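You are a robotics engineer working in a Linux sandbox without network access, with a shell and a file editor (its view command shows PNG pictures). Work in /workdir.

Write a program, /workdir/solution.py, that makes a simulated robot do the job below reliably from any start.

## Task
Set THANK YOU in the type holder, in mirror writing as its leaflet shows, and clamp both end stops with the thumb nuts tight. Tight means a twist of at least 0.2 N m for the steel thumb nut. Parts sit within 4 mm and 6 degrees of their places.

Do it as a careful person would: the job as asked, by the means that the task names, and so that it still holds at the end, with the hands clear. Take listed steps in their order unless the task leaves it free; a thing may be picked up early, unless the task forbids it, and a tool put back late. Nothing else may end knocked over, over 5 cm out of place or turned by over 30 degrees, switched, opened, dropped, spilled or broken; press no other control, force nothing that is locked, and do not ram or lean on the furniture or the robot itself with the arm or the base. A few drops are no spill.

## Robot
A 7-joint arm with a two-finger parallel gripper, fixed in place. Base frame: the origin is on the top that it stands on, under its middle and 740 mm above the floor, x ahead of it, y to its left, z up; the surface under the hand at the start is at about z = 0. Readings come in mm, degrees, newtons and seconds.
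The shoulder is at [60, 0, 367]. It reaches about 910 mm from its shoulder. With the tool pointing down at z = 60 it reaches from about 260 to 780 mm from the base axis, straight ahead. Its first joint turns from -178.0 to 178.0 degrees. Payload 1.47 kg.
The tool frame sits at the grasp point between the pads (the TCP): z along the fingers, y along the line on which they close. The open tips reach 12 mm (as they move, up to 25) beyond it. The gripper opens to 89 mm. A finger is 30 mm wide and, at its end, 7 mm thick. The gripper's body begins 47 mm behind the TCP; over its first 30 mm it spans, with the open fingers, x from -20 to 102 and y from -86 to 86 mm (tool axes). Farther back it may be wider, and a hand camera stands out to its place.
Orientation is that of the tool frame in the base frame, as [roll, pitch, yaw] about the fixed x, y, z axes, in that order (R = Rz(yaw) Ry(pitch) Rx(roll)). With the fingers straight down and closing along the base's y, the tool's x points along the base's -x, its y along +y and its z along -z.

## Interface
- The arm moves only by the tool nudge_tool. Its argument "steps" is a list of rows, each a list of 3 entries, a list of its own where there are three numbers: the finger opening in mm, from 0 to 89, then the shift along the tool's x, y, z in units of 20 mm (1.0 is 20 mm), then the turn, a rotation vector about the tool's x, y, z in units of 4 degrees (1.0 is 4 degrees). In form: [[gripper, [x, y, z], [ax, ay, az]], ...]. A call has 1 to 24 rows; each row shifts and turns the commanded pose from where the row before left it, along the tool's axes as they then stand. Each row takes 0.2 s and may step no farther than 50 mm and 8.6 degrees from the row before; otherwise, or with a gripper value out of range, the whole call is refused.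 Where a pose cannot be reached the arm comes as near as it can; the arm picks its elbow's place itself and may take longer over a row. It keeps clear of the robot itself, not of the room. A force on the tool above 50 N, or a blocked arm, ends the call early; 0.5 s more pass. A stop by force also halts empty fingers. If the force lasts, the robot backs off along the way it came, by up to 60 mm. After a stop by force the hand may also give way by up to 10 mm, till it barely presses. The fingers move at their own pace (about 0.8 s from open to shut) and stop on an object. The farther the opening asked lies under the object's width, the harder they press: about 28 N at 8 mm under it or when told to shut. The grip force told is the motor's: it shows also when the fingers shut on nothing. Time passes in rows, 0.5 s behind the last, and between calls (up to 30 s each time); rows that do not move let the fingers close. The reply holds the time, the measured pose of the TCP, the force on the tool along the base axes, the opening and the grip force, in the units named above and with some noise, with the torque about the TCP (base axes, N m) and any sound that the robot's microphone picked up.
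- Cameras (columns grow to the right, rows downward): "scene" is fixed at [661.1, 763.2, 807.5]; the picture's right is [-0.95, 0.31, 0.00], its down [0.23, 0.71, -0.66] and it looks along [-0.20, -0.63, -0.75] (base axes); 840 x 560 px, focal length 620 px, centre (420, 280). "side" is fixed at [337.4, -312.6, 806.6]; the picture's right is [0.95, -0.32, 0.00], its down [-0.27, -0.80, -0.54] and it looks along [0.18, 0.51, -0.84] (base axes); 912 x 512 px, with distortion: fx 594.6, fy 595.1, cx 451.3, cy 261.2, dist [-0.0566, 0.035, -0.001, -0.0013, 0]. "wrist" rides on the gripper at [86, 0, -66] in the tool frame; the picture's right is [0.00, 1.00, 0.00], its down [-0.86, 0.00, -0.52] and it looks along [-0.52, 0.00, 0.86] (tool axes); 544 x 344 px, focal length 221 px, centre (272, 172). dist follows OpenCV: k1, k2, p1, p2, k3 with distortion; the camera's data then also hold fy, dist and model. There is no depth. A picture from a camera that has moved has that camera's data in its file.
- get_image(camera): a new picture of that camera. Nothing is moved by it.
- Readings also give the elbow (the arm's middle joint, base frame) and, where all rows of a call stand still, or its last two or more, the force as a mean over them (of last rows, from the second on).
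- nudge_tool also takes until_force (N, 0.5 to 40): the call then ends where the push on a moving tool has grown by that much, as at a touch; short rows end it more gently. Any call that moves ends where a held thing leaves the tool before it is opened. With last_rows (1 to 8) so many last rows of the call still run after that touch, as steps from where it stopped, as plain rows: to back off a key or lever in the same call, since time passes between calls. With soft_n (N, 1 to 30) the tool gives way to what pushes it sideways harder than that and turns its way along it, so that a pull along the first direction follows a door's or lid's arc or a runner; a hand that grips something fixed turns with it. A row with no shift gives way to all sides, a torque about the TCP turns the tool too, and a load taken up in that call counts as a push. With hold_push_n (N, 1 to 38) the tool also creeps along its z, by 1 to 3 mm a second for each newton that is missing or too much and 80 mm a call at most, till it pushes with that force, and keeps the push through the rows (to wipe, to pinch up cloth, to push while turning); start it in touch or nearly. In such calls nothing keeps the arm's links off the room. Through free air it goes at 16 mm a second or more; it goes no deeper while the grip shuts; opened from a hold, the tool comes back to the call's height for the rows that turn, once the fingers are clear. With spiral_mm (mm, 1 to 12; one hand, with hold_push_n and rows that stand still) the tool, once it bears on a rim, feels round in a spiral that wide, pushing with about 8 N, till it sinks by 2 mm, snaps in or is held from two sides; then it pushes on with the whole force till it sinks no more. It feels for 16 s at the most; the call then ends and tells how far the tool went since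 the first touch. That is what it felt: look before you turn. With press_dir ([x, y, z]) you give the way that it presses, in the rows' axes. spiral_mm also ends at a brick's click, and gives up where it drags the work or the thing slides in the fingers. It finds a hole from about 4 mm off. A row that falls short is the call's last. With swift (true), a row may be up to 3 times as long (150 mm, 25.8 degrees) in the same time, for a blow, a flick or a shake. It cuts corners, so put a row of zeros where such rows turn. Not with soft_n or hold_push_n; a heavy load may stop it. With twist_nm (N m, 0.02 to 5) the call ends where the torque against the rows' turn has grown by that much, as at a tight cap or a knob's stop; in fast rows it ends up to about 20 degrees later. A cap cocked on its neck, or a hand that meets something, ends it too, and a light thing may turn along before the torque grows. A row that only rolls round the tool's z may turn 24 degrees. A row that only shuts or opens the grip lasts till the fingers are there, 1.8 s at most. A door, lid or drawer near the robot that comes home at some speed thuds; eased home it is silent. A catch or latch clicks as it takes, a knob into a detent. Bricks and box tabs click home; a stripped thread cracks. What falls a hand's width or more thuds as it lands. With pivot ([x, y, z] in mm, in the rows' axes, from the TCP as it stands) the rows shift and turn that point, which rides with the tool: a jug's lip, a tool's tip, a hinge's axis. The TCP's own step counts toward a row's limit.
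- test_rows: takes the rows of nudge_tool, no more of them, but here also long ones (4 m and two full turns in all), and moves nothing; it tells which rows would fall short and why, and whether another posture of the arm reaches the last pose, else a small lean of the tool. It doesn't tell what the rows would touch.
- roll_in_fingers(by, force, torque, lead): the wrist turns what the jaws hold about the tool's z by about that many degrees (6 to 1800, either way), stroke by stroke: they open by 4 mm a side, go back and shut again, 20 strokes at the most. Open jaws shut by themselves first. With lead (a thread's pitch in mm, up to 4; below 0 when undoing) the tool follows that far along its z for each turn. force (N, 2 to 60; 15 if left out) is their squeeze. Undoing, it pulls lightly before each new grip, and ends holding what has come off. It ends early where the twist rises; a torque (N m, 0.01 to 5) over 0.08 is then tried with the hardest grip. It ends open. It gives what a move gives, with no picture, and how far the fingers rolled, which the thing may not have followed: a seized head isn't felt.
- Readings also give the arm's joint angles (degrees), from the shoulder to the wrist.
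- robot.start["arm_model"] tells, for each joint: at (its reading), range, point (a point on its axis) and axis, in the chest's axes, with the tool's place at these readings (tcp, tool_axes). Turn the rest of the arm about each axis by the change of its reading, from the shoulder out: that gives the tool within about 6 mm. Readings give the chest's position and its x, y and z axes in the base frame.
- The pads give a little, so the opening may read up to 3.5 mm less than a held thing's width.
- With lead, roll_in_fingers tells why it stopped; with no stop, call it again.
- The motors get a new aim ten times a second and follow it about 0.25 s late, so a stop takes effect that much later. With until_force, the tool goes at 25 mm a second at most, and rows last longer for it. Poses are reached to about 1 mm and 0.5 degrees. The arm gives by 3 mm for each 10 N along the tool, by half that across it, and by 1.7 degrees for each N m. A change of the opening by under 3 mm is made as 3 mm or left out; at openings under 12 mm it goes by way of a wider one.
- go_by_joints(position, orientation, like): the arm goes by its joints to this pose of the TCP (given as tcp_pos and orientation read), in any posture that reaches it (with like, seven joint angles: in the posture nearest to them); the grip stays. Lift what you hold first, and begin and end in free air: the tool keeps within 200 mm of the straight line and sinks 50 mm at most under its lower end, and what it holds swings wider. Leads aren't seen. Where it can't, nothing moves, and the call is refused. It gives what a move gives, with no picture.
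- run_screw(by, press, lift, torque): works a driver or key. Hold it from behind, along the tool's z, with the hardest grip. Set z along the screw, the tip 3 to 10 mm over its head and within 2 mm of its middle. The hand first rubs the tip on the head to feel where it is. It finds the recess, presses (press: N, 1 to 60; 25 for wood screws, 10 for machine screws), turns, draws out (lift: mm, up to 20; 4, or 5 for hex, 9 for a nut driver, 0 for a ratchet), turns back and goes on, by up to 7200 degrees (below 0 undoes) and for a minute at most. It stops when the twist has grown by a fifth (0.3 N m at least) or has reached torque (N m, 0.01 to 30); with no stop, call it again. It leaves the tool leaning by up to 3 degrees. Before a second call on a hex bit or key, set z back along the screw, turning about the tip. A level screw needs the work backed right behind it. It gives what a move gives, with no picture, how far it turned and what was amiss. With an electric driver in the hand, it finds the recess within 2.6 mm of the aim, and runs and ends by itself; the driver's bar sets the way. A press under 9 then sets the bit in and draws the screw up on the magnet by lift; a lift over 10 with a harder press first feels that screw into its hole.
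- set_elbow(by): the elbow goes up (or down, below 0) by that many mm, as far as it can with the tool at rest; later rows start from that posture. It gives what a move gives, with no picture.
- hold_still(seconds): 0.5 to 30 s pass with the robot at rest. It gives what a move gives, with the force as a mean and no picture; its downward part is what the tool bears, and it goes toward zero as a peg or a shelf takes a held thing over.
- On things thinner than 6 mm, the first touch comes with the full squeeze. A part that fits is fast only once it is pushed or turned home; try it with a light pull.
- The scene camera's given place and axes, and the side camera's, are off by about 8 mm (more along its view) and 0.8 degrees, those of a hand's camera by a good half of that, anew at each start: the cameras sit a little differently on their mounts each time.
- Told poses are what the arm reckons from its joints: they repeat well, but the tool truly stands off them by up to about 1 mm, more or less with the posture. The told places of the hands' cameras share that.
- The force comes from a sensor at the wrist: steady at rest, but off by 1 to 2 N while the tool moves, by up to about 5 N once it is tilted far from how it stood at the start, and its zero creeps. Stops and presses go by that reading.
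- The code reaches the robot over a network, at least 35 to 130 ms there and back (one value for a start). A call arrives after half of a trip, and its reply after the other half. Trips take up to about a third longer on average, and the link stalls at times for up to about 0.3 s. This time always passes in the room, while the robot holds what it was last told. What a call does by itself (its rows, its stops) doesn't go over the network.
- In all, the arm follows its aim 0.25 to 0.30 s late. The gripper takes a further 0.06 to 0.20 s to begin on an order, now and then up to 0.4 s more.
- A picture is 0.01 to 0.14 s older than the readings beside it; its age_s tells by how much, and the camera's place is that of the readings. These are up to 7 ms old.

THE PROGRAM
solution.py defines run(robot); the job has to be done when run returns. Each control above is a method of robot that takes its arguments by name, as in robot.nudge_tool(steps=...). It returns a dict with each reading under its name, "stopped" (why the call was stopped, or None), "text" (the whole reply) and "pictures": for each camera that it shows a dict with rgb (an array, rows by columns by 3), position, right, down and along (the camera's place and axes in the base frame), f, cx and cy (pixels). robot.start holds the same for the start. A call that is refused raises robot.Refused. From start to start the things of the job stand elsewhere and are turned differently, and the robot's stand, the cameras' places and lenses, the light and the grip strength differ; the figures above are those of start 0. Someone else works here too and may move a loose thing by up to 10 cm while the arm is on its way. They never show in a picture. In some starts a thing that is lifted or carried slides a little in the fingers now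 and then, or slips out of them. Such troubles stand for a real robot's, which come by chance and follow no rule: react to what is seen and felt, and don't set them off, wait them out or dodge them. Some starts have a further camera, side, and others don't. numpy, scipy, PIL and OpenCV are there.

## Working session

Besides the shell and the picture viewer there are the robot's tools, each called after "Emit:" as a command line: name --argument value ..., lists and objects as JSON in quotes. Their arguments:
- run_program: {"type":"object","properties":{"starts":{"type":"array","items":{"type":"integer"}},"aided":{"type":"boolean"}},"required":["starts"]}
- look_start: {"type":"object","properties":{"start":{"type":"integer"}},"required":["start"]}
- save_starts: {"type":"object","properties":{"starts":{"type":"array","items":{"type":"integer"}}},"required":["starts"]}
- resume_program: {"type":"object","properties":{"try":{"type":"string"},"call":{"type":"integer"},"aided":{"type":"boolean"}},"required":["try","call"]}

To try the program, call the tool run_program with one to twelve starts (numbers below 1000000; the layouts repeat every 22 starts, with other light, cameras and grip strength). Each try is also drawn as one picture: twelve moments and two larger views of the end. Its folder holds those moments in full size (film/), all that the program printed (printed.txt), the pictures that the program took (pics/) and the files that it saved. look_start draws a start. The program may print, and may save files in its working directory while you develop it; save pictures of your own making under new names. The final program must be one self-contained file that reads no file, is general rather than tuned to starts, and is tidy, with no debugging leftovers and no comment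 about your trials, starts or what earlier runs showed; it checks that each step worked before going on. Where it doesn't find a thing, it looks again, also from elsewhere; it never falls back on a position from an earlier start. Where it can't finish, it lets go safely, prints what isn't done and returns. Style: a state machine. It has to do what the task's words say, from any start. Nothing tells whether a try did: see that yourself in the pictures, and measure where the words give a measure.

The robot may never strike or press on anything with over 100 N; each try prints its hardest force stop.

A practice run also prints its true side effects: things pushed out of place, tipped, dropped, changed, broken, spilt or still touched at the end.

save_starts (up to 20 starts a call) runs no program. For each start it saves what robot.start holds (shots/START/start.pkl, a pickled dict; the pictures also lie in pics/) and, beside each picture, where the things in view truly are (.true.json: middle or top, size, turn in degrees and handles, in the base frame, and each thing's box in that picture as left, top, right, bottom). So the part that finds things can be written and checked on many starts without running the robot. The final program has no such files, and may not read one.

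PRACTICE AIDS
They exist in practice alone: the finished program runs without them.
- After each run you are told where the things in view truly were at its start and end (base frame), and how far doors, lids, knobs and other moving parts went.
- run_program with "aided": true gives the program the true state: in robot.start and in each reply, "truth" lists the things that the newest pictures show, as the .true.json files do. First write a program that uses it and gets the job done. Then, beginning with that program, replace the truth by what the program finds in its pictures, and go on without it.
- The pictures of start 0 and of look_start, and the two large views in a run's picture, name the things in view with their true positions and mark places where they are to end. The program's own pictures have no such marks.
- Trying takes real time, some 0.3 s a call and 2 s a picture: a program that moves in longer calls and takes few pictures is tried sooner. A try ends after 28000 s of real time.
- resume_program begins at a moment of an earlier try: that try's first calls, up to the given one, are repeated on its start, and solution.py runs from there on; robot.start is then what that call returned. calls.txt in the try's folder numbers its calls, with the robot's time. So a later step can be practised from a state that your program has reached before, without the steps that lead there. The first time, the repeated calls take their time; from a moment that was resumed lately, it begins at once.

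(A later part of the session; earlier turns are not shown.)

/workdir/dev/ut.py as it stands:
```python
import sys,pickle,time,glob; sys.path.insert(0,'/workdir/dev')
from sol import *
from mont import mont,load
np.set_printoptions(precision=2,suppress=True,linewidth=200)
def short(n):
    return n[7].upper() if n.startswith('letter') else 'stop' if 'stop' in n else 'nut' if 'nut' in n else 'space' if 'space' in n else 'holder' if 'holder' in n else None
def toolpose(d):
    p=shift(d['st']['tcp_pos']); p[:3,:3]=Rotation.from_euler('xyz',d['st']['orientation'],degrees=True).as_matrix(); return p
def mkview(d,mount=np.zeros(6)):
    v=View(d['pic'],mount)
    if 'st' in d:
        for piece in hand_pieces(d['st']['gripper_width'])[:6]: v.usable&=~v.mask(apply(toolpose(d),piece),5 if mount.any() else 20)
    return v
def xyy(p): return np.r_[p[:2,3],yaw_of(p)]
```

```bash
cd /workdir; cat dev/src/10_geometry.py dev/src/20_parts.py dev/src/30_arm.py dev/src/40_view.py
```

```text
"""Sets THANK YOU in the type holder and clamps the end stops. Units: mm, degrees, N."""
import collections
import contextlib
import functools
import itertools

import cv2
import numpy as np
from scipy.ndimage import gaussian_filter1d
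from scipy.optimize import least_squares
from scipy.spatial.transform import Rotation

# ---------------------------------------------------------------- poses

X, Y, Z = np.eye(3)
norm = np.linalg.norm


def shift(*xyz):
    pose = np.eye(4)
    pose[:3, 3] = np.hstack(xyz)
    return pose


def turn(axis, degrees):
    x, y, z = axis
    cross = np.array([[0, -z, y], [z, 0, -x], [-y, x, 0]])
    angle = np.radians(degrees)
    pose = np.eye(4)
    pose[:3, :3] += np.sin(angle) * cross + (1 - np.cos(angle)) * cross @ cross
    return pose


def flat(x, y, yaw=0.0, z=0.0):
    return shift(x, y, z) @ turn(Z, yaw)


def inverse(pose):
    back = np.eye(4)
    back[:3, :3] = pose[:3, :3].T
    back[:3, 3] = -pose[:3, 3] @ pose[:3, :3]
    return back


def apply(pose, points):
    return np.asarray(points, float) @ pose[:3, :3].T + pose[:3, 3]


def yaw_of(pose):
    return np.degrees(np.arctan2(pose[1, 0], pose[0, 0]))


def wrap(degrees, period=360):
    return (degrees + period / 2) % period - period / 2


def gap(a, b):
    """Level distance between two poses."""
    return norm(a[:2, 3] - b[:2, 3])


def turn_between(a, b):
    """Rotation vector from pose a to pose b, in degrees about a's axes."""
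    return Rotation.from_matrix(a[:3, :3].T @ b[:3, :3]).as_rotvec(degrees=True)


def hand_down(heading, tilt=0.0):
    """Fingers down, camera side towards `heading`, fingers swung to that side by `tilt`."""
    return turn(Z, heading) @ turn(X, 180) @ turn(Y, tilt)


def grid(xs, ys, zs):
    return np.array(list(itertools.product(xs, ys, zs)), float)


# ---------------------------------------------------------------- the things of the job

# A part's frame lies in its middle: x along the channel, y towards the top of the letter, z up.
LETTER_WIDTHS = dict(T=16, H=16, A=18, N=16, K=18, Y=17, O=18, U=16, E=16, R=17, V=18)
SIZES = {name: (width, 21, 23) for name, width in LETTER_WIDTHS.items()}
SIZES.update(space=(14, 21, 19), stop=(52, 21, 15), nut=(26, 26, 13))
PARTS = tuple(SIZES)
STOP_HOLE, HOLE_RADIUS, RELIEF = 12, 3.6, 1.5

# Outlines of the raised letters as seen on the types, in tenths of a mm. E, R and V are not used.
GLYPHS = dict(
    T="-70,82 70,82 70,52 18,52 18,-82 -18,-82 -18,52 -70,52",
    H="-71,82 -34,82 -34,19 34,19 34,82 71,82 71,-82 34,-82 34,-13 -34,-13 -34,-82 -71,-82",
    A="-80,-82 -21,82 21,82 80,-82 43,-82 30,-42 -30,-42 -43,-82 | -21,-12 0,52 21,-12",
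    N="-71,-82 -71,82 -36,82 -36,-42 28,82 71,82 71,-82 36,-82 36,40 -27,-82",
    K="76,82 39,82 39,12 -30,82 -70,82 -5,12 -78,-82 -36,-82 22,-10 39,-24 39,-82 76,-82",
    Y="-76,82 -38,82 0,16 38,82 76,82 19,-14 19,-82 -19,-82 -19,-14",
    O="0,83 30,78 55,64 74,38 81,0 74,-38 55,-64 30,-78 0,-83 -30,-78 -55,-64 -74,-38 -81,0 -74,38 -55,64 -30,78"
      " | 0,54 24,48 39,30 45,0 39,-30 24,-48 0,-54 -24,-48 -39,-30 -45,0 -39,30 -24,48",
    U="-71,82 -35,82 -35,-26 -25,-46 0,-54 25,-46 35,-26 35,82 71,82 71,-28 61,-57 38,-76 0,-83 -38,-76 -61,-57"
      " -71,-28",
    E="-68,-82 -68,-52 31,-52 31,-14 -56,-14 -56,16 31,16 31,52 -63,52 -63,82 68,82 68,-82",
    R="75,82 -25,82 -54,70 -68,42 -66,15 -54,-2 -35,-13 -77,-82 -37,-82 0,-19 38,-19 38,-82 75,-82"
      " | 38,54 38,8 -14,9 -31,22 -31,40 -16,53",
    V="-79,82 -42,82 0,-49 42,82 79,82 18,-82 -18,-82")

# The holder's frame lies on the table under its middle, with x along the channel.
HOLDER_SIZE, HOLDER_BEVEL = (265, 68, 12), 0.45
CHANNEL_FLOOR, STUD_X = 20, 114.7
SIZES.update(base=HOLDER_SIZE, floor=(150.6, 22, 8), wall=(150.6, 5.8, 15), rail=(265, 4, 4), stud=(6, 6, 25))
HOLDER_PIECES = [("base", shift(0, 0, 6)), ("floor", shift(0, 0, 16))] + [
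    (name, turn(Z, end) @ shift(middle)) for end in (0, 180)
    for name, middle in (("wall", (0, 13.9, 19.5)), ("rail", (0, 13, 14)), ("stud", (STUD_X, 0, 24.5)))]


def jobs():
    """(part, its place in the holder's frame), in the leaflet's order. The line runs right to left."""
    line = ["T", "H", "A", "N", "K", "space", "Y", "O", "U"]
    play = 0.2
    edge = (sum(SIZES[name][0] + play for name in line) - play) / 2
    for name in line:
        width, _, height = SIZES[name]
        yield name, shift(edge - width / 2, 0, CHANNEL_FLOOR + height / 2)
        edge -= width + play
    for end in (0, 180):
        yield "stop", turn(Z, end) @ shift(STUD_X - STOP_HOLE, 0, HOLDER_SIZE[2] + SIZES["stop"][2] / 2)
    for end in (0, 180):
        yield "nut", turn(Z, end) @ shift(STUD_X, 0, HOLDER_SIZE[2] + SIZES["stop"][2] + SIZES["nut"][2] / 2)


@functools.lru_cache(maxsize=None)
def body(name, count=2):
    """Points throughout a part, so many along each side."""
    points = grid(*[np.linspace(-side / 2, side / 2, count) for side in SIZES[name]])
    if name == "nut":
        rim = [apply(turn(Z, angle), points[:count] * (1, 0, 1)) for angle in range(0, 360, 30)]
        points = np.vstack([points * (0.6, 0.6, 1), *rim])
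    return points


def turns_to_right(name, pose):
    """How many quarter turns it takes to stand a part upright."""
    up = pose[2, 2] if name in GLYPHS else abs(pose[2, 2])
    return round(np.degrees(np.arccos(np.clip(up, -1, 1))) / 90)


class Thing:
    """A loose thing; its name is None until it has been seen from close by."""

    def __init__(self, name, pose):
        self.name, self.pose = name, pose
        self.looks = 0

    def standing(self):
        """True if it stands on the table the right way up."""
        up = self.pose[2, 2] if self.name in GLYPHS else abs(self.pose[2, 2])
        return up > 0.999 and abs(self.pose[2, 3] - SIZES[self.name][2] / 2) < 1


# ---------------------------------------------------------------- arm and room

SHOULDER = np.array([60.0, 0.0])
JOINT_RESERVE = (5, 5, 5, 2.5, 5, 5, 10)
UNFOLDED = (-8, 0, 122, 0, 55)  # joints 2 to 6 of a posture that is far from all limits


def block(pose, size, margin):
    """An obstacle: a box about `pose`, grown by `margin`."""
    return inverse(pose), np.array(size, float) / 2, margin


PLATE = block(shift(-2.5, 40, 85), (275, 350, 30), 4)
POLE = block(shift(-100, 170, 550), (0, 0, 900), 42)
COLUMN = block(shift(60, 0, 230), (0, 0, 260), 72)
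TABLE = block(shift(0, 0, -500), (4000, 4000, 1000), 1.5)
STAND = [PLATE, POLE, COLUMN, TABLE]
MAP_CELL, MAP_CELLS = 10, 240


def map_cells(points):
    return tuple(np.clip(np.rint(points[:, :2] / MAP_CELL).astype(int) + MAP_CELLS // 2, 0, MAP_CELLS - 1).T)


def clear_of(points, blocks, radius=0.0):
    """True if balls of `radius` about the points stay out of all blocks."""
    frames, halves, margins = (np.array(column) for column in zip(*blocks))
    middle = points.mean(0)
    away = norm(np.maximum(abs(frames[:, :3, :3] @ middle + frames[:, :3, 3]) - halves, 0), axis=1)
    near = np.nonzero(away < norm(points - middle, axis=1).max() + margins + radius)[0]
    for i in near[np.argsort(away[near])]:
        outside = np.maximum(abs(apply(frames[i], points)) - halves[i], 0)
        if (outside ** 2).sum(1).min() < (margins[i] + radius) ** 2:
            return False
    return True


class Obstacles:
    """Blocks, and a map of the heights of whatever else stands about."""

    def __init__(self, blocks, heights):
        self.blocks, self.heights = blocks, heights

    def clear(self, points, radius=0.0, stand=STAND):
        heights = self.heights[map_cells(points)]
        return (not ((heights > 0) & (points[:, 2] - radius < heights)).any()
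                and clear_of(points, stand + self.blocks, radius))

    def hand_clear(self, pose, opening, radius=0.0):
        return self.clear(apply(pose, hand_points(round(opening))), radius)

    def arm_clear(self, links):
        return self.clear(links, 48, [POLE, TABLE])


def finger_reach(opening):
    """How far the finger tips stand beyond the TCP."""
    return np.interp(opening, (0, 12, 24, 37, 55, 70, 89), (24.5, 25.5, 25.6, 24.6, 22.1, 18.9, 12.5))


def hand_pieces(opening):
    """The hand as convex clouds of points in the tool frame; the first six are the fingers."""
    tip, pad, knuckle = finger_reach(opening), opening / 2, 58 + opening / 3
    across = np.linspace(-15, 15, 5)
    ends, roots, links = [], [], []
    for side in (np.array([1, 1, 1]), np.array([1, -1, 1])):
        ends.append(grid(across, (pad, pad + 7), np.linspace(tip, tip - 17, 3)) * side)
        roots.append(grid(across, (pad, pad + 14), np.linspace(tip - 19, tip - 40, 3)) * side)
        spine = [(pad + 16, tip - 33), (pad + 4, tip - 45), (pad / 2 + 31, -20), (pad / 3 + 46, -30),
                 (knuckle - 2, -40), (knuckle, -50), (knuckle, -70), (10, -60)]
        links.append(np.array([(x, y, z) for x in (-8, 8) for y, z in spine]) * side)
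    body = np.vstack([grid((-half, 0, half), (-50, -25, 0, 25, 50), (z,))
                      for half, z in ((21, -47), (26, -70), (31, -100), (38, -140), (38, -200))])
    box = grid((-58, -33), (-17, 0, 17), (-85, -108, -130))
    camera = np.vstack([grid((72, 87, 103), (-16, 0, 16), (-61, -80, -100)), grid((55,), (0,), (-115,))])
    return ends + roots + links + [body, box, camera]


@functools.lru_cache(maxsize=None)
def hand_points(opening):
    return np.vstack(hand_pieces(opening))


class Kinematics:
    def __init__(self, start):
        model, chest = start["arm_model"], np.array(start["chest position"])
        self.at = np.array(model["at"])
        self.low, self.high = np.array(model["range"]).T + np.outer((1, -1), JOINT_RESERVE)
        self.points = np.array(model["point"]) + chest
        self.axes = np.array(model["axis"]) / norm(model["axis"], axis=1, keepdims=True)
        self.tool = shift(np.array(model["tcp"]) + chest)
        self.tool[:3, :3] = np.array(model["tool_axes"]).T

    def forward(self, joints):
        """The tool's pose, and a point on and the direction of each joint's axis."""
        pose, points, axes = np.eye(4), [], []
        for point, axis, angle in zip(self.points, self.axes, joints - self.at):
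            points.append(apply(pose, point))
            axes.append(pose[:3, :3] @ axis)
            step = turn(axis, angle)
            step[:3, 3] = point - step[:3, :3] @ point
            pose = pose @ step
        return pose @ self.tool, np.array(points), np.array(axes)

    def solve(self, goal, near=None):
        """Joint angles for a tool pose, with the elbow up; None if there are none."""
        wrist = apply(goal, -250 * Z)
        if norm(wrist - self.points[1]) > 740:
            return None
        joints = near
        if near is None:
            bearing = np.degrees(np.arctan2(wrist[1], wrist[0] - SHOULDER[0]))
            joints = np.array([bearing, 20, 0, 115, 0, 45, wrap(bearing - yaw_of(goal))])
        freedom = np.array([1, 1, 0.3, 1, 1, 1, 1])
        for _ in range(40):
            pose, points, axes = self.forward(joints)
            twist = pose[:3, :3] @ np.radians(turn_between(pose, goal))
            error = np.r_[goal[:3, 3] - pose[:3, 3], 200 * twist]
            if norm(error) < 0.5:
                joints = np.r_[joints[:6], wrap(joints[6])]
                return joints if (joints > self.low).all() and (joints < self.high).all() else None
            jacobian = np.vstack([np.cross(axes, pose[:3, 3] - points).T, 200 * axes.T]) * freedom
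            step = freedom * (jacobian.T @ np.linalg.solve(jacobian @ jacobian.T + 60 * np.eye(6), error))
            joints = joints + np.degrees(step) * min(1, 0.4 / abs(step).max())
        return None

    def links(self, joints):
        """Points along the forearm and the wrist."""
        pose, points, _ = self.forward(joints)
        return np.vstack([np.linspace(points[3], points[5], 5), apply(pose, [-220 * Z, -280 * Z])])


# ---------------------------------------------------------------- pictures

TABLE_COLOUR = np.array([115.0, 140.0, 122.0])


def balanced(rgb):
    """The picture with its colours scaled so that the green table always looks the same."""
    rgb = rgb.astype(np.float32)
    pixels = cv2.blur(rgb, (5, 5))[::3, ::3].reshape(-1, 3)
    red, green, blue = pixels.T
    table = pixels[(red < 0.91 * green) & (blue < green) & (blue > 0.7 * green) & (green > 50)]
    if len(table) < 100:
        return rgb
    colour = np.median(table / table[:, 1:2], axis=0) * np.median(table[:, 1])
    return rgb * (TABLE_COLOUR / colour).astype(np.float32)


class View:
    """A picture, its camera, and what kind of surface each pixel shows."""

    def __init__(self, picture, mount=np.zeros(6)):
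        left, _, right = np.linalg.svd(np.array([picture["right"], picture["down"], picture["along"]]).T)
        self.told = shift(picture["position"])
        self.told[:3, :3] = left @ right
        self.focal, self.middle = picture["f"], np.array([picture["cx"], picture["cy"]]) - 0.5
        self.remount(mount)
        self.rgb = balanced(picture["rgb"])
        red, green, blue = cv2.GaussianBlur(self.rgb, (0, 0), 1.0).transpose(2, 0, 1)
        self.brass = (blue < 0.68 * red - 4) & (red > 0.85 * green)
        self.table = (red < 0.9 * green) & (blue < 0.97 * green) & (blue > 0.7 * green) & (green > 48)
        self.black = (green < 62) & ~self.brass & ~self.table
        self.grey = ~(self.brass | self.table | self.black) & (red > 0.93 * green)
        self.usable = np.ones(red.shape, bool)

    def remount(self, mount):
        """Corrects the told camera pose by a shift and a rotation vector in its own axes."""
        correction = shift(mount[:3])
        correction[:3, :3] = Rotation.from_rotvec(mount[3:], degrees=True).as_matrix()
        self.pose = self.told @ correction
        self.place = self.pose[:3, 3]

    def project(self, points):
        local = (np.asarray(points, float) - self.place) @ self.pose[:3, :3]
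        return local[..., :2] / np.maximum(local[..., 2:], 1) * self.focal + self.middle

    def point_at(self, pixel, height):
        ray = self.pose[:3, :3] @ np.r_[(np.asarray(pixel) - self.middle) / self.focal, 1]
        return self.place + ray * (height - self.place[2]) / min(ray[2], -0.01)

    def sample(self, layer, points):
        """A layer's values at world points; 0 outside the picture and behind the hand."""
        column, row = np.moveaxis(np.rint(self.project(points)).astype(int), -1, 0)
        inside = (column >= 0) & (column < layer.shape[1]) & (row >= 0) & (row < layer.shape[0])
        row, column = row * inside, column * inside
        return layer[row, column] * (inside & self.usable[row, column])

    def mask(self, points, grow=0):
        """The pixels within the outline of a convex cloud of points."""
        image = np.zeros(self.usable.shape, np.uint8)
        hull = cv2.convexHull(np.rint(self.project(points)).clip(-9000, 9000).astype(np.int32))
        cv2.fillConvexPoly(image, hull, 1)
        if grow:
            cv2.polylines(image, [hull], True, int(grow > 0), 2 * abs(grow))
        return image > 0

    def covered(self, solids, grow):
        """The pixels that show any of these (name, pose)."""
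        pixels = np.zeros_like(self.usable)
        for name, pose in solids:
            pixels |= self.mask(apply(pose, body(name, 3)), grow)
        return pixels


def best_poses(score, guesses, count, steps):
    """Refines the best few (x, y, yaw) guesses; gives the best pose and its score."""
    scores = np.concatenate([score(chunk) for chunk in np.array_split(guesses, len(guesses) // 4000 + 1)])
    found = guesses[np.argsort(-scores)[:count]]
    around = grid(*[(0, -1, 1)] * 3)
    for scale in (1, 1, 0.5, 0.5, 0.5, 0.25, 0.25, 0.25, 0.12, 0.12):
        tries = found[:, None] + around * steps * scale
        scores = score(tries.reshape(-1, 3)).reshape(len(found), -1)
        found = tries[np.arange(len(found)), scores.argmax(1)]
    return flat(*found[scores.max(1).argmax()]), scores.max()


def placed(guesses, points):
    """Model points in the world, for each (x, y, yaw) guess."""
    x, y, yaw = guesses.T[:, :, None]
    cos, sin = np.cos(np.radians(yaw)), np.sin(np.radians(yaw))
    a, b, c = points.T
    return np.stack(np.broadcast_arrays(x + cos * a - sin * b, y + sin * a + cos * b, c), -1)


def pale_shape_score(views, inside, outside):
    """Scores guesses of a pale thing: `inside` points pale and `outside` points on bare table."""
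    def score(guesses):
        inner, outer = placed(guesses, inside), placed(guesses, outside)
        pale = sum(v.sample(v.grey, inner).mean(1) - v.sample(v.table, inner).mean(1) for v in views)
        bare = sum(v.sample(v.table, outer).mean(1) for v in views)
        seen = sum(v.sample(v.usable, outer).mean(1) for v in views)
        return np.maximum(pale, 0) * bare / np.maximum(seen, 1) ** 2
    return score


# The leaflet's frame lies in the middle of its lower edge, with x towards its back.
LEAFLET_SIZE = (297, 420)
LEAFLET_FACE = turn(Y, -63)


def find_leaflet(views, near=None):
    length, width = LEAFLET_SIZE
    sides = np.array([-1, 1]) * width / 2
    inside = apply(LEAFLET_FACE, grid((6, 20, 70, 150, length - 15), np.linspace(*sides * 0.96, 7), (0,)))
    outside = np.vstack([grid((-6, -20, -45), np.linspace(*sides * 1.15, 9), (0,)),
                         grid((3, 12), np.r_[sides * 1.08, sides * 1.2], (0,))])
    if near is None:
        guesses = grid(np.arange(-300, 900, 25), np.arange(-800, 800, 25), np.arange(-180, 180, 8))
        away = guesses[:, :2] - SHOULDER
        facing = abs(wrap(guesses[:, 2] - np.degrees(np.arctan2(away[:, 1], away[:, 0])))) < 80
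        guesses = guesses[facing & (norm(away, axis=1) > 280) & (norm(away, axis=1) < 850)]
    else:
        guesses = np.r_[near[:2, 3], yaw_of(near)] + grid((-20, 0, 20), (-20, 0, 20), (-3, 0, 3))
    return best_poses(pale_shape_score(views, inside, outside), guesses, 30, (12, 12, 4))
```

```bash
cd /workdir; cat dev/src/45_holder.py dev/src/50_shapes.py dev/src/55_fallen.py
```

```text
def find_holder(views, leaflet=None, near=None):
    """The holder's pose to a few mm, and how well it matches (1 at best)."""
    length, width, top = HOLDER_SIZE
    inside = grid(np.linspace(-1, 1, 9) * (length / 2 - 6), np.array([-1, 0, 1]) * (width / 2 - 6), (top,))
    outside = np.vstack([grid(np.linspace(-1, 1, 7) * length / 2, (-width / 2 - 12, width / 2 + 12), (6,)),
                         grid((-length / 2 - 12, length / 2 + 12), np.linspace(-1, 1, 5) * width / 2, (6,))])
    if near is None:
        spots = grid(np.arange(-200, 850, 12), np.arange(-750, 750, 12), (top,))
        spots = spots[sum(view.sample(view.grey, spots) for view in views) > 0]
        back, aside, _ = apply(inverse(leaflet), spots).T
        spots = spots[(norm(spots[:, :2] - SHOULDER, axis=1) < 750) & (back < np.where(abs(aside) < 280, -10, 170))]
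        guesses = np.vstack([spots * (1, 1, 0) + yaw * Z for yaw in range(0, 180, 9)])
    else:
        guesses = np.r_[near[:2, 3], yaw_of(near)] + grid(*[(-16, 0, 16)] * 2, (-4, 0, 4))
    return best_poses(pale_shape_score(views, inside, outside), guesses, 12, (6, 6, 3))


def holder_rim(view, holder, reach):
    """Points of the rim of the holder's base: in its frame, and as pixels with their normals."""
    length, width, top = HOLDER_SIZE
    beside_rails = np.r_[np.linspace(-31, -21, 6), np.linspace(21, 31, 6)]
    lengthwise = np.linspace(-1, 1, 53) * (length / 2 - 4)
    points, tangents = [], []
    for yaw, out, along in zip((0, 90, 180, 270), (length, width) * 2, (beside_rails, lengthwise) * 2):
        points.append(apply(turn(Z, yaw), grid((out / 2 - HOLDER_BEVEL,), along, (top,))))
        tangents.append(np.tile(apply(turn(Z, yaw), Y), (len(along), 1)))
    points = np.vstack(points)
    pixels = view.project(apply(holder, points))
    tangents = view.project(apply(holder, points + np.vstack(tangents))) - pixels
    tangents /= norm(tangents, axis=1, keepdims=True) + 1e-9
    normals = tangents[:, ::-1] * (-1, 1)
    blur = 0.8 + reach / 6
    offsets = np.arange(-reach - 2 * blur, reach + 2 * blur, 0.5)
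    taps = (pixels[:, None, None] + normals[:, None, None] * offsets[:, None, None]
            + tangents[:, None, None] * np.arange(-2, 3)[:, None]).astype(np.float32)

    def profile(layer):
        maps = taps.reshape(len(points), -1, 2)
        return cv2.remap(layer.astype(np.float32), maps, None, cv2.INTER_LINEAR).reshape(taps.shape[:3]).mean(2)

    red, green, _ = view.rgb.transpose(2, 0, 1)
    paleness = profile(red - green * TABLE_COLOUR[0] / TABLE_COLOUR[1])
    fall = -gaussian_filter1d(paleness, 2 * blur, axis=1, order=1, mode="nearest") * 5 * blur
    peak = np.where(abs(offsets) <= reach, fall, -np.inf).argmax(1)
    each = np.arange(len(points))
    before, at, after = (fall[each, peak + i] for i in (-1, 0, 1))
    found = offsets[peak] + 0.25 * (before - after) / np.minimum(before - 2 * at + after, -1e-6)
    good = ((at > 5) & (at >= before) & (at >= after) & (profile(view.usable & ~view.brass).min(1) > 0.99)
            & (profile(view.grey)[:, 0] > 0.5))
    return points[good], (pixels + normals * found[:, None])[good], normals[good]


def rim_errors(view, holder, rim):
    points, pixels, normals = rim
    return ((view.project(apply(holder, points)) - pixels) * normals).sum(1)


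def fit_holder(view, holder, reaches=(8, 3)):
    """Refines the holder's pose along what the picture shows of it; None if it isn't there."""
    start, change = holder, np.zeros(3)
    for reach in reaches:
        rim = holder_rim(view, holder, reach)
        if len(rim[0]) < 20:
            return None
        change = least_squares(lambda c: np.r_[rim_errors(view, start @ flat(*c), rim), 0.1 * c],
                               change, loss="soft_l1", f_scale=0.4).x
        holder = start @ flat(*change)
    return holder if np.median(abs(rim_errors(view, holder, rim))) < 0.8 else None


def calibrate(views, overviews, holder):
    """The wrist camera's true mount and the holder's pose from near and far views; also the error in pixels."""
    rims = {view: holder_rim(view, find_holder([view], near=holder)[0], 16) for view in views}

    def errors(values):
        for view in views + overviews:
            view.remount(values[:6])
        pose = holder @ flat(*values[6:9])
        return np.concatenate([rim_errors(view, pose, rim) + values[9] for view, rim in rims.items()]
                              + [values * (0.02, 0.02, 0.02, 0.3, 0.3, 0.3, 0, 0, 0, 1)])

    values = np.zeros(10)
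    for reach, more in ((8, []), (5, []), (5, overviews), (3, overviews), (3, overviews), (3, overviews)):
        values = least_squares(errors, values, loss="soft_l1", f_scale=0.4).x
        errors(values)
        rims = {view: holder_rim(view, holder @ flat(*values[6:9]), reach) for view in views + more}
    values = least_squares(errors, values, loss="soft_l1", f_scale=0.4).x
    fewest = min(len(rims[view][0]) for view in views)
    error = np.percentile(abs(errors(values)), 75) if fewest > 25 else np.inf
    return values[:6], holder @ flat(*values[6:9]), error
# ---------------------------------------------------------------- measuring parts

@functools.lru_cache(maxsize=None)
def glyph_image(name, blur):
    """The letter's face at 10 pixels a mm, with its middle at (150, 150)."""
    image = np.zeros((301, 301), np.float32)
    outlines = [[pair.split(",") for pair in outline.split()] for outline in GLYPHS[name].split("|")]
    cv2.fillPoly(image, [np.array(outline).astype(np.int32) + 150 for outline in outlines], 1)
    return cv2.GaussianBlur(image, (0, 0), blur)


def soft(depth):
    """How much of a pixel is covered that lies this many pixels inside an edge."""
    return 0.5 + 0.5 * np.tanh(depth / 0.9)


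def grown(mask, pixels):
    return cv2.dilate(mask.astype(np.uint8), np.ones((2 * pixels + 1,) * 2)) > 0


def spun(pose, degrees):
    """The pose turned about the vertical through it."""
    return shift(pose[:3, 3]) @ turn(Z, degrees) @ shift(-pose[:3, 3]) @ pose


class Patch:
    """Some pixels of a picture, to which a part is fitted: it is drawn in free colours among the known solids."""

    CHANNELS = np.array([[0.12, 1.0, 0.3], [0.12, -0.82, 0.3], [0.12, 0.0, -0.6]], np.float32)

    def __init__(self, view, mask, solids=()):
        self.view = view
        rows, columns = (index[::len(index) // 2500 + 1] for index in np.nonzero(mask & view.usable))
        self.pixels = np.c_[columns, rows].astype(float)
        colours = view.rgb @ self.CHANNELS
        self.colours = colours[rows, columns]
        rays = np.c_[(self.pixels - view.middle) / view.focal, np.ones(len(rows))] @ view.pose[:3, :3].T
        self.rays = rays / norm(rays, axis=1, keepdims=True)
        self.ramps = ((self.pixels - self.pixels.mean(0)) / 20).T
        self.floor = view.place - self.rays * view.place[2] / np.minimum(self.rays[:, 2:], -0.01)

        # What lies round the patch, shadows and all, is carried on into it.
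        around = np.dstack([colours, np.ones(mask.shape, np.float32)]) * (~mask & view.usable)[..., None]
        around = (cv2.GaussianBlur(around, (19, 19), 3) + 1e-3 * cv2.blur(around, (61, 61)))[rows, columns]
        backdrop = [np.ones(len(rows)), *(around[:, :3] / (around[:, 3:] + 1e-12) / 20).T, *self.ramps]
        drawn = [entry for entry in (self.draw(*solid) for solid in solids) if entry[0].sum() > 10]
        self.depth = np.full(len(rows), np.inf)
        for cover, layers, depth in drawn:
            shows = np.prod([1 - other * (nearer < depth) for other, _, nearer in drawn], axis=0)
            backdrop += [layer * shows for layer in layers if layer @ shows > 5]
            self.depth = np.where(cover > 0.5, np.minimum(self.depth, depth), self.depth)
        self.backdrop = np.array(backdrop)
        self.contrast = norm(self.unexplained(self.backdrop))

    def unexplained(self, design):
        colours = np.linalg.solve(design @ design.T + 0.01 * np.eye(len(design)), design @ self.colours)
        return (self.colours - design.T @ colours).ravel()

    def draw(self, name, pose):
        """The pixels' cover by a solid, by each of its faces (largest first) and marks, and its distance."""
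        half = np.array(SIZES[name]) / 2
        eye, rays = apply(inverse(pose), self.view.place), self.rays @ pose[:3, :3] + 1e-9
        scale = self.view.focal / norm(eye)
        depth = ((-np.sign(rays) * half - eye) / rays).max(1)
        near, far = (eye[:2] + rays[:, :2] * (side * half[2] - eye[2]) / rays[:, 2:]
                     for side in np.sign(eye[2]) * np.array([1, -1]))
        if name == "nut":
            part = np.clip((near * (near - far)).sum(1) / (((far - near) ** 2).sum(1) + 1e-9), 0, 1)
            whole = soft((half[0] - norm(near + (far - near) * part[:, None], axis=1)) * scale)
            faces = [soft((half[0] - 0.4 - norm(near, axis=1)) * scale) * (abs(eye[2]) > half[2])]
            faces.append(whole - faces[0])
        else:
            drop = RELIEF * Z / 2 * (name in GLYPHS)
            faces = [np.zeros(len(rays))] if (abs(eye) <= half).all() else []
            for axis in np.nonzero(abs(eye) > half)[0]:
                sights = FACE_CORNERS[axis, eye[axis] > 0] * (half - drop) - drop - eye
                inward = np.cross(sights[[1, 2, 3, 0]], sights)
                faces.append(soft(rays @ (inward.T * self.view.focal / norm(inward, axis=1))).prod(1))
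        layers = sorted(faces, key=lambda cover: -cover.sum())
        if name in ("nut", "stop") and abs(eye[2]) > half[2]:
            hole = (STOP_HOLE * (name == "stop"), 0)
            layers.append(soft((HOLE_RADIUS - norm(near - hole, axis=1)) * scale))
        if name in GLYPHS:
            places = np.clip(near[None] * 10 + 150, 0, 300).astype(np.float32)
            glyph = cv2.remap(glyph_image(name, round(7 / scale) + 1), places, None, cv2.INTER_LINEAR)[0]
            layers.append((faces[-1] - glyph) * (eye[2] > half[2]))
        return sum(faces), layers, depth

    def errors(self, name, pose):
        cover, layers, depth = self.draw(name, pose)
        shows = soft(self.depth + 3 - depth)
        behind = 1 - cover * shows
        outside = np.maximum(abs(apply(inverse(pose), self.floor)) - np.array(SIZES[name]) / 2, 0)
        away = norm(self.floor - pose[:3, 3], axis=1) - 14 if name == "nut" else norm(outside, axis=1)
        shadow = np.exp(-np.maximum(away, 0) / 4)
        design = [self.backdrop * behind, shadow * behind, np.array(layers) * shows, self.ramps * layers[0] * shows]
        # The ground round a raised letter is black, not brass.
        ground = np.maximum(layers[-1], 0) * shows * (name in GLYPHS)
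        too_yellow = max(0, ground @ (self.colours[:, 2] - 22)) / np.sqrt(ground.sum() + 1)
        return np.append(self.unexplained(np.vstack(design)), too_yellow)


FACE_CORNERS = {(axis, side > 0): np.roll([(side, a, b * side) for a, b in ((1, 1), (-1, 1), (-1, -1), (1, -1))], axis, 1)
                for axis in range(3) for side in (1, -1)}


def misfit(patches, name, pose):
    """What share of the patches' contrast a part leaves unexplained."""
    return norm([norm(patch.errors(name, pose)) for patch in patches]) / norm([patch.contrast for patch in patches])


def fit(patches, name, posed, freedoms, rounds=6):
    """The misfit and the pose of the best among posed(values), from values of zero on."""
    def errors_at(values):
        pose = posed(values)
        return np.concatenate([patch.errors(name, pose) for patch in patches])

    values = np.zeros(freedoms)
    errors = errors_at(values)
    for _ in range(rounds):
        slopes = np.array([errors_at(values + 0.1 * unit) - errors for unit in np.eye(freedoms)]) / 0.1
        step = -np.linalg.solve(slopes @ slopes.T + 60 * np.eye(freedoms), slopes @ errors)
        errors, values = min(((errors_at(tried), tried) for tried in (values + step, values + 2.5 * step)),
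                             key=lambda entry: norm(entry[0]))
        if norm(step) < 0.03:
            break
    return norm(errors) / norm([patch.contrast for patch in patches]), posed(values)


def settle(patches, name, pose):
    """Fits a part that may be shifted and turned on its support."""
    return fit(patches, name, lambda v: shift(v[0], v[1], 0) @ spun(pose, 2 * v[2] * (name != "nut")), 3)


def recognise(patch):
    """The (misfit, pose, name) of each reading of a patch as an upright part, best first."""
    view, middle = patch.view, patch.pixels.mean(0)
    readings = []
    for name, yaws in (("nut", (0,)), ("stop", range(0, 180, 12)), ("space", range(0, 180, 15))):
        height = SIZES[name][2]
        guesses = [flat(*view.point_at(middle, height * share)[:2], yaw, height / 2)
                   for share in (0.5, 0.75, 1) for yaw in yaws]
        readings.append((*settle([patch], name, min(guesses, key=lambda pose: misfit([patch], name, pose))), name))
        if name == "stop":
            readings.append((*settle([patch], name, spun(readings[-1][1], 180)), name))
    start = shift(view.point_at(middle, SIZES["O"][2] / 2))
    guesses = [(name, spun(start, yaw)) for name in GLYPHS for yaw in range(0, 360, 15)]
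    for name, pose in sorted(guesses, key=lambda guess: misfit([patch], *guess))[:8]:
        readings.append((*settle([patch], name, pose), name))
    return sorted(readings, key=lambda entry: entry[0])


def likeness(view, name, pose):
    """How well the picture shows the top of a part within 3 mm of this pose, 1 at best."""
    width, depth, height = SIZES[name]
    top = grid(np.linspace(-0.45, 0.45, 17) * width, np.linspace(-0.45, 0.45, 17) * depth, (height / 2,))
    if name not in GLYPHS:
        kind = dict(space=view.brass, stop=view.black, nut=view.grey)[name]
        return view.sample(kind, apply(pose, top * (0.7, 0.7, 1))).mean()
    face = glyph_image(name, 5)[tuple((top[:, 1::-1] * 10 + 150).astype(int).T)]
    seen = [view.sample(view.rgb[..., 0], apply(pose, top + offset))
            for offset in grid(np.arange(-3, 3.1, 0.5), np.arange(-2, 2.1, 0.5), (0,))]
    return max(np.corrcoef(face, values + 1e-3 * top[:, 0])[0, 1] for values in seen)


def blobs(view, pixels):
    """(mask, place on the table) of each lump among these pixels that is about as large as a part."""
    solid = (pixels & view.usable).astype(np.uint8)
    for operation in (cv2.MORPH_CLOSE, cv2.MORPH_OPEN):
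        solid = cv2.morphologyEx(solid, operation, np.ones((3, 3)))
    count, labels, stats, middles = cv2.connectedComponentsWithStats(solid)
    for label in range(1, count):
        spot = view.point_at(middles[label], 10)
        depth = (spot - view.place) @ view.pose[:3, 2]
        area = stats[label, cv2.CC_STAT_AREA] * (depth / view.focal) ** 2 * depth / norm(spot - view.place)
        if 100 < area < 3500 and stats[label, cv2.CC_STAT_AREA] > 25:
            yield labels == label, spot
def lying(name, pose):
    """The pose tipped onto the nearest face, on the table."""
    axis = 2 if name == "nut" else abs(pose[2, :3]).argmax()
    up = pose[:3, axis] * np.sign(pose[2, axis])
    level = shift(pose[:2, 3], SIZES[name][axis] / 2)
    level[:3, :3] = Rotation.align_vectors([Z], [up])[0].as_matrix() @ pose[:3, :3]
    return level


def tumbled(pose, values):
    """The pose shifted, and turned about its middle, by six values."""
    moved = shift(pose[:3, 3] + values[:3])
    moved[:3, :3] = Rotation.from_rotvec(4 * values[3:], degrees=True).as_matrix() @ pose[:3, :3]
    return moved


def turned_over(pose, rotations):
    for rotation in rotations.as_matrix():
        other = pose.copy()
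        other[:3, :3] = pose[:3, :3] @ rotation
        yield other


def locate(patches, name, spot):
    """The misfit and the pose of a part that lies near a point, any way up."""
    def best(poses, count):
        return sorted(poses, key=lambda pose: misfit(patches, name, pose))[:count]

    def refined(poses, rounds):
        found = [fit(patches, name, functools.partial(tumbled, pose), 6, rounds) for pose in poses]
        return sorted(found, key=lambda entry: entry[0])

    def guesses(point):
        level = [spun(pose, yaw) for pose in turned_over(shift(point), quarter_turns) for yaw in range(0, 90, 15)]
        return best(level, 5) + best(turned_over(shift(point), Rotation.random(200, random_state=1)), 3)

    quarter_turns = Rotation.create_group("O")
    found = refined(guesses(spot), 5)
    found = refined([found[0][1], *guesses(found[0][1][:3, 3])], 5)
    found = refined(turned_over(found[0][1], quarter_turns), 2)
    score, pose = refined([pose for _, pose in found[:4]], 8)[0]
    level_score, level = settle(patches, name, lying(name, pose))
    if level_score < 1.12 * score or norm(turn_between(pose, level)) < 10 and abs(pose - level)[2, 3] < 4:
        score, pose = level_score, level
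    return score, pose @ turn(X, 180 * (name not in GLYPHS and pose[2, 2] < 0))


def has_slid(before, pixels, after):
    """True if the edges within these pixels have moved between two pictures from the hand."""
    first, second = (np.sqrt(norm(cv2.Sobel(cv2.GaussianBlur(np.sqrt(view.rgb), (0, 0), 0.8), cv2.CV_32F, 0, 1), axis=2))
                     for view in (before, after))
    rows, columns = np.nonzero(pixels & before.usable)
    match = {by: np.corrcoef(first[rows, columns], second[rows + by, columns])[0, 1] for by in range(-15, 16)}
    moved = max(match, key=match.get)
    dbg('  slide', moved, match[moved])  #D
    return abs(moved) > 1 or match[moved] < 0.5
```

```bash
cd /workdir; cat dev/src/60_robot.py; cat dev/jb.py dev/m2.py dev/sm.py; ls -d *033* tries/* 2>/dev/null | tail -20; ls
```

```text
# ---------------------------------------------------------------- moving

class Stuck(Exception):
    """The job cannot go on."""


class Slipped(Exception):
    """What the fingers held is gone."""


class Arm:
    """The robot's controls, and the search for clear ways."""

    CAMERA = np.array([86.0, 0.0, -66.0])

    def __init__(self, robot):
        self.robot = robot
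        self.kinematics = Kinematics(robot.start)
        self.mount = np.zeros(6)
        self.load = None
        self.read(robot.start)
        self.opening = min(self.width, 89)
        self.aim = self.pose

    def read(self, reply):
        self.pose = shift(reply["tcp_pos"])
        self.pose[:3, :3] = Rotation.from_euler("xyz", reply["orientation"], degrees=True).as_matrix()
        self.joints = np.array(reply["joint angles"])
        self.width = reply["gripper_width"]
        self.twist = reply["ft_torque"][2]
        self.force = np.array(reply["wrist_force"])  #D
        self.stopped = reply["stopped"]
        if self.stopped:
            self.aim = self.pose
        if self.load is not None and (self.width < 8 or "left the tool" in (self.stopped or "")):
            self.load, self.aim = None, self.pose
            raise Slipped

    def rows(self, rows, **options):
        self.read(self.robot.nudge_tool(steps=rows, **options))

    def grip(self, opening):
        self.opening = opening
        self.rows([[opening, [0, 0, 0], [0, 0, 0]]])

    def slide(self, goal, step=20.0, **options):
        """A straight move from the commanded pose; False if it was stopped."""
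        way, twist = goal[:3, 3] - self.aim[:3, 3], turn_between(self.aim, goal)
        count = int(max(1, np.ceil(norm(way) / step), np.ceil(norm(twist) / 6)))
        rows = []
        for i in range(count):
            axes = self.aim[:3, :3] @ Rotation.from_rotvec(twist * i / count, degrees=True).as_matrix()
            rows.append([self.opening, (way @ axes / count / 20).tolist(), (twist / count / 4).tolist()])
        for first in range(0, count, 24):
            self.rows(rows[first:first + 24], **options)
            if self.stopped:
                return False
        self.aim = goal
        return True

    def roll(self, degrees, step=24, sink=0.0, **options):
        """Turns the hand about its own axis, sinking so many mm a row; False if it was stopped."""
        count = int(np.ceil(abs(degrees) / step))
        if count:
            self.rows([[self.opening, [0, 0, sink / 20], [0, 0, degrees / count / 4]]] * count, **options)
            self.aim = self.pose
        return not (count and self.stopped)

    def feel_in(self):
        """Lets what bears on a rim feel its way round until it sinks in."""
        self.rows([[self.opening, [0, 0, 0], [0, 0, 0]]] * 4, hold_push_n=6, spiral_mm=3)
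        self.aim = self.pose

    def look(self):
        view = View(self.robot.get_image(camera="wrist")["pictures"]["wrist"], self.mount)
        for piece in hand_pieces(self.width)[:6]:
            view.usable &= ~view.mask(apply(self.pose, piece), 5 if self.mount.any() else 18)
        return view

    def posture(self, poses, obstacles, opening):
        """Joint angles for the first of these poses, if all of them can be reached and are clear."""
        if not all(obstacles.hand_clear(pose, opening) for pose in poses):
            return None
        found = [None]
        for pose in poses:
            joints = self.kinematics.solve(pose, found[-1])
            if joints is None or not obstacles.arm_clear(self.kinematics.links(joints)):
                return None
            found.append(joints)
        return found[1] if np.ptp(found[1:], axis=0).max() < 45 else None

    def reachable(self, poses, obstacles):
        """(pose, joints) for those of these poses that can be reached and are clear."""
        postures = ((pose, self.posture([pose], obstacles, self.width)) for pose in poses)
        return (entry for entry in postures if entry[1] is not None)

    def effort(self, joints):
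        """How long the way to this posture is."""
        return norm((joints - self.joints) * (1.5, 1.5, 1, 1, 0.7, 0.7, 0.45))

    def leg(self, start, end, obstacles):
        """Stops along a straight way in joint space, or None if that way isn't clear."""
        count = int(norm((end - start) * (3, 3, 3, 2, 1, 1, 0.7)) / 9) + 2
        track = []
        for i, joints in enumerate(np.linspace(start, end, count + 1)[1:-1]):
            pose = self.kinematics.forward(joints)[0]
            slack = min(8, i, count - 2 - i)
            if not (obstacles.hand_clear(pose, self.width, slack) and obstacles.arm_clear(self.kinematics.links(joints))
                    and (self.load is None or obstacles.clear(apply(pose, self.load), slack))):
                return None
            track.append(pose[:3, 3])
        ends = [self.kinematics.forward(joints)[0][:3, 3] for joints in (start, end)]
        middle = track[len(track) // 2]
        if norm(middle - np.mean(ends, axis=0)) < 130 and middle[2] > min(ends[0][2], ends[1][2]) - 30:
            return [end]
        half = (start + end) / 2
        first, second = self.leg(start, half, obstacles), self.leg(half, end, obstacles)
        return first and second and first + second

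    def raised(self, joints, height, obstacles):
        """A posture about above the given one that a clear leg leads to."""
        pose = self.kinematics.forward(joints)[0]
        if pose[2, 3] >= height:
            return joints
        outward = np.r_[pose[:2, 3] - SHOULDER, 0] / norm(pose[:2, 3] - SHOULDER)
        for out in (0, -40, 40, -90, 90, -160):
            above = self.kinematics.solve(shift(out * outward + (height - pose[2, 3]) * Z) @ pose, joints)
            if above is not None and abs(above[6] - joints[6]) < 90 and self.leg(joints, above, obstacles):
                return above
        return None

    def route(self, joints, height, unfolded, obstacles):
        """Stops along a clear way at this height at least, if need be by way of an unfolded arm."""
        vias = [self.raised(self.joints, height, obstacles), self.raised(joints, height, obstacles)]
        if vias[0] is None or vias[1] is None:
            return None
        if unfolded:
            vias[1:1] = [np.r_[via[0], UNFOLDED, via[6]] for via in vias]
        stops = [self.joints, *vias, joints]
        legs = [self.leg(a, b, obstacles) for a, b in zip(stops, stops[1:]) if a is not b]
        return sum(legs, []) if all(legs) else None

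    def go_by_joints(self, pose, joints):
        angles = Rotation.from_matrix(pose[:3, :3]).as_euler("xyz", degrees=True)
        self.read(self.robot.go_by_joints(position=pose[:3, 3].tolist(), orientation=angles.tolist(),
                                          like=joints.tolist()))
        self.aim = self.pose.copy()
        if not self.stopped:
            self.aim[:3, 3] = pose[:3, 3]
        return not self.stopped

    def travel(self, goal, joints, obstacles):
        """Goes to a pose in the given posture by the lowest clear way; False if it didn't get there."""
        for unfolded in (False, True):
            routes = (self.route(joints, height, unfolded, obstacles) for height in (0, 115, 150, 220, 320)[unfolded:])
            stops = next(filter(None, routes), None)
            if stops:
                poses = [self.kinematics.forward(stop)[0] for stop in stops[:-1]] + [goal]
                with contextlib.suppress(self.robot.Refused):
                    return all(map(self.go_by_joints, poses, stops))
        return False

    def viewpoints(self, target, distance, slant, obstacles, headings):
        """Clear poses that show a point in the upper middle of the picture, about `slant` off plumb; best first."""
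        found = []
        for heading, tilt in itertools.product(headings, (0, 18, -12, -24, 35, 55)):
            axes = hand_down(heading, tilt)
            ray = apply(axes @ turn(Y, -18), Z)
            camera = target - distance * ray
            if not clear_of(np.linspace(camera, target, 25), [PLATE], 16):
                continue
            pose = shift(camera - apply(axes, self.CAMERA)) @ axes
            joints = self.posture([pose], obstacles, self.width) if obstacles.hand_clear(pose, self.width, 8) else None
            if joints is not None:
                found.append((self.effort(joints) + 4 * abs(18 - tilt - slant), pose, joints))
        return [entry[1:] for entry in sorted(found, key=lambda entry: entry[0])]


from t15 import *
class Fake:
    class Refused(Exception): pass
    def __init__(s,start): s.start=start
def getlog(r): return load(glob.glob('/workdir/runs/'+r.replace('_','_start'))[0])
def mkjob(r,idx=-1):
    L=getlog(r); d=L[idx]; folder=glob.glob('/workdir/runs/'+r.replace('_','_start'))[0]
    try: start=pickle.load(open(folder+'/end.pkl','rb'))['start']
    except FileNotFoundError: start=pickle.load(open('/workdir/shots/%d/start.pkl'%(int(r.split('_')[1])%22),'rb'))
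    job=Job(Fake(start)); job.arm.read(d['st']); job.arm.mount=d['mount']; job.arm.aim=job.arm.pose
    job.room=job.planner.room=room=mkroom(d)
    first=next(e for e in L if e['mount'].any()); h=room.holder; room.holder=first['holder']
    room.map_clutter([mkview(e,np.zeros(6)) for e in L if e['cam']=='wrist' and e['tag'].split()[0] in('survey','calibrate') and not View.remount(mkview(e),d['mount'])]); room.holder=h
    return job,L
def moveto(job,pose):
    job.arm.joints=job.arm.kinematics.solve(pose,job.arm.joints); job.arm.pose=job.arm.aim=pose
# python3 dev/m2.py cols scale crop run:idx,idx ...
import sys; sys.path.insert(0,'/workdir/dev')
from mont import *
import glob
ims=[]; crop=eval(sys.argv[3])
for a in sys.argv[4:]:
    r,idx=a.split(':'); L=load(glob.glob('/workdir/runs/'+r.replace('_','_start'))[0])
    for i in eval('['+idx+']'):
        im=L[i]['pic']['rgb'][:,:,::-1].copy()
        if crop: im=im[crop[1]:crop[3],crop[0]:crop[2]].copy()
        sc=float(sys.argv[2]); im=cv2.resize(im,None,fx=sc,fy=sc,interpolation=cv2.INTER_CUBIC if sc>1 else cv2.INTER_AREA)
        cv2.putText(im,f"{r} {i} {L[i]['tag']}",(3,12),0,.4,(0,0,255),1); ims.append(im)
mont(ims,int(sys.argv[1]),'/workdir/dev/a.png')
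# summary of the end state of runs from the logged truth
from ut import *
for r in sys.argv[1:]:
  for folder in sorted(glob.glob('/workdir/runs/'+r+'*')):
    L=pickle.load(open(folder+'/log.pkl','rb')); last={}; nuts=[]
    d=L[-1]; T=d['truth'] or []
    h=[t for t in T if short(t['name'])=='holder']
    if not h: print(folder,'no holder'); continue
    H=d['holder']; out=[]; worst=0
    Ht=flat(*h[0]['centre'][:2],h[0]['yaw']); Ht=Ht@turn(Z,180*(Ht[:3,0]@H[:3,0]<0))
    for name,place in jobs():
        p=Ht@place; ts=[t for t in T if short(t['name'])==name]
        if not ts: out.append(name+':unseen'); continue
        t=min(ts,key=lambda t:norm(t['centre']-p[:3,3])); e=apply(inverse(p),t['centre']); y=wrap(t['yaw']-yaw_of(p),180 if name in TWO_WAY else 360)*(name!='nut')
        worst=max(worst,norm(e))
        if norm(e)>2.6 or abs(y)>4 or t['tilt']>4 and t['tilt']<176: out.append(f"{name}:{e.round(1)},{y:.0f},{t['tilt']}")
    print(folder.split('/')[-1],'worst %.1f'%worst,*out)
dev
pics
runs
shots
solution.py
start0
```

```bash
cd /workdir; ls runs | tail -12; for s in 45 57 58; do echo == $s; grep -n -E "review|^!|holder anew" runs/033_start$s/dbg.txt | cut -c1-200; done
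```

```text
029_start54
030_start54
031_start54
032_start51
033_start45
033_start47
033_start50
033_start51
033_start55
033_start56
033_start57
033_start58
== 45
63:! 0 the T lies awkwardly
74:! examined T <199.9 600.7 11.5|119.8> [-0.00 -0.00 1.00] 0.39 3
220:! 8 the U has slid in the fingers
231:! examined U <300.7 475.1 11.5|158.1> [0.00 -0.00 1.00] 0.45 3
243:! 8 the U slipped out of the fingers
255:! examined U <275.8 491.9 8.0|-89.5> [-1.00 0.00 -0.00] 0.22 3
259:review U <267.8 482.3 96.6|59.3>
262:  review 2 [0, 0, 0, 0, 0, 0, 0, 0]
268:! 8 the U lies awkwardly
278:! examined U <272.1 500.9 11.5|-18.9> [-0.00 -0.00 1.00] 0.41 3
299:review U <268.7 371.0 106.9|158.9>
302:  review 2 [0, 0, 0, 0, 0, 0, 0, 0, 0]
308:! 9 the stop lies awkwardly
319:! examined stop <199.9 250.0 7.5|-147.6> [0.00 -0.00 1.00] 0.32 3
343:! 10 the stop lies awkwardly
354:! examined stop <150.2 599.4 7.5|-119.5> [0.00 -0.00 1.00] 0.25 3
372:! felt stop [-1.35 0.55 1.07] stopped in row 4: it sank and bears again, or is held from two sides; the commanded pose is now the measured one
392:! felt nut [-0.97 0.24 5.81] stopped in row 4: it sank and bears again, or is held from two sides; the commanded pose is now the measured one
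414:! 12 the nut lies awkwardly
418:! 12 the nut slipped out of the fingers
428:! examined nut <360.0 659.4 6.5|-44.4> [-0.00 -0.00 1.00] 0.22 3
432:review nut <349.3 664.5 85.1|-35.4>
435:  review 2 [0, 0, 0, 0, 0, 0, 0, 0, 0, 0, 0, 0]
441:! 12 the nut lies awkwardly
450:! examined nut <325.4 550.4 6.5|-142.3> [-0.00 -0.00 1.00] 0.44 3
484:review nut <303.6 356.1 107.8|-164.1>
487:  review 2 [0, 0, 0, 0, 0, 0, 0, 0, 0, None, None, None, 0]
488:! GIVE UP the stop has left its place
== 57
105:! 2 the A slipped out of the fingers
116:! examined A <411.5 500.4 11.5|-61.1> [0.00 0.00 1.00] 0.38 3
120:review A <401.0 502.7 90.5|-18.1>
123:  review 2 [0, 0]
216:! 7 the O lies awkwardly
227:! examined O <350.7 24.8 11.5|107.5> [-0.00 0.00 1.00] 0.38 3
240:! 7 the O has slid in the fingers
250:! examined O <74.1 424.1 11.5|10.3> [0.00 0.00 1.00] 0.36 3
263:! 7 the O has slid in the fingers
274:! examined O <73.8 424.0 11.5|-169.4> [0.00 -0.00 1.00] 0.38 3
287:! 7 the O has slid in the fingers
297:! examined O <74.4 423.6 11.5|-169.1> [0.00 -0.00 1.00] 0.33 3
335:review U <102.1 313.0 106.2|11.0>
338:  review 2 [0, 0, 0, 0, 0, 0, 0, 0, 0]
348:! 9 the stop slipped out of the fingers
360:! examined stop <151.8 466.0 7.5|10.1> [0.00 -0.00 1.00] 0.31 3
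371:review stop <163.1 44.7 163.0|30.0>
374:  review 2 [0, 0, 0, 0, 0, 0, 0, 0, 0]
390:! felt stop [-1.59 0.14 -0.09] stopped in row 4: it sank and bears again, or is held from two sides; the commanded pose is now the measured one
410:! felt stop [-1.42 0.09 -0.11] stopped in row 4: it sank and bears again, or is held from two sides; the commanded pose is now the measured one
449:! 12 the nut lies awkwardly
459:! examined nut <200.2 601.1 6.5|2.6> [-0.00 -0.00 1.00] 0.42 3
492:review nut <63.6 304.7 108.0|-137.7>
495:  review 2 [0, 0, 0, 0, 0, 0, 0, 0, 0, 0, None, 0, None]
496:! GIVE UP the stop has left its place
== 58
68:! 0 the T is no longer where it was seen
80:! examined T <329.7 478.6 11.5|-112.0> [0.00 0.00 1.00] 0.43 3
105:! 1 the H lies awkwardly
116:! examined H <350.7 100.0 11.5|122.7> [-0.00 0.00 1.00] 0.42 3
146:! 2 the A slipped out of the fingers
158:! examined A <126.8 497.7 9.0|172.3> [1.00 0.00 0.00] 0.23 3
162:review A <139.0 492.9 96.0|162.4>
165:  review 2 [0, 0]
171:! 2 the A lies awkwardly
192:! examined A <50.8 573.5 11.5|-85.2> [0.00 -0.00 1.00] 0.33 3
227:! felt N [-5.42 0.93 0.02] stopped in row 4: it sank and bears again, or is held from two sides; the commanded pose is now the measured one
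242:! 4 the K slipped out of the fingers
254:! examined K <125.5 476.8 11.5|164.0> [-0.00 0.00 1.00] 0.33 3
258:review K <132.4 482.8 90.9|-139.0>
261:  review 2 [0, 0, 0, 0]
293:! felt space [-4.41 0.63 -0.28] None
347:! felt U [-4.71 1.32 -0.16] None
354:review U <251.5 239.8 106.6|-32.7>
357:  review 2 [0, 0, 0, 0, 0, 0, 0, 0, 0]
373:! felt stop [-1.33 -0.43 0.02] stopped in row 4: it sank and bears again, or is held from two sides; the commanded pose is now the measured one
393:! felt stop [-1.03 0.00 1.42] stopped in row 4: it sank and bears again, or is held from two sides; the commanded pose is now the measured one
459:review nut <286.0 220.1 108.1|177.9>
462:  review 2 [0, 0, 0, 0, 0, 0, 0, 0, 0, None, 0, None, None]
463:! GIVE UP the stop has left its place
```

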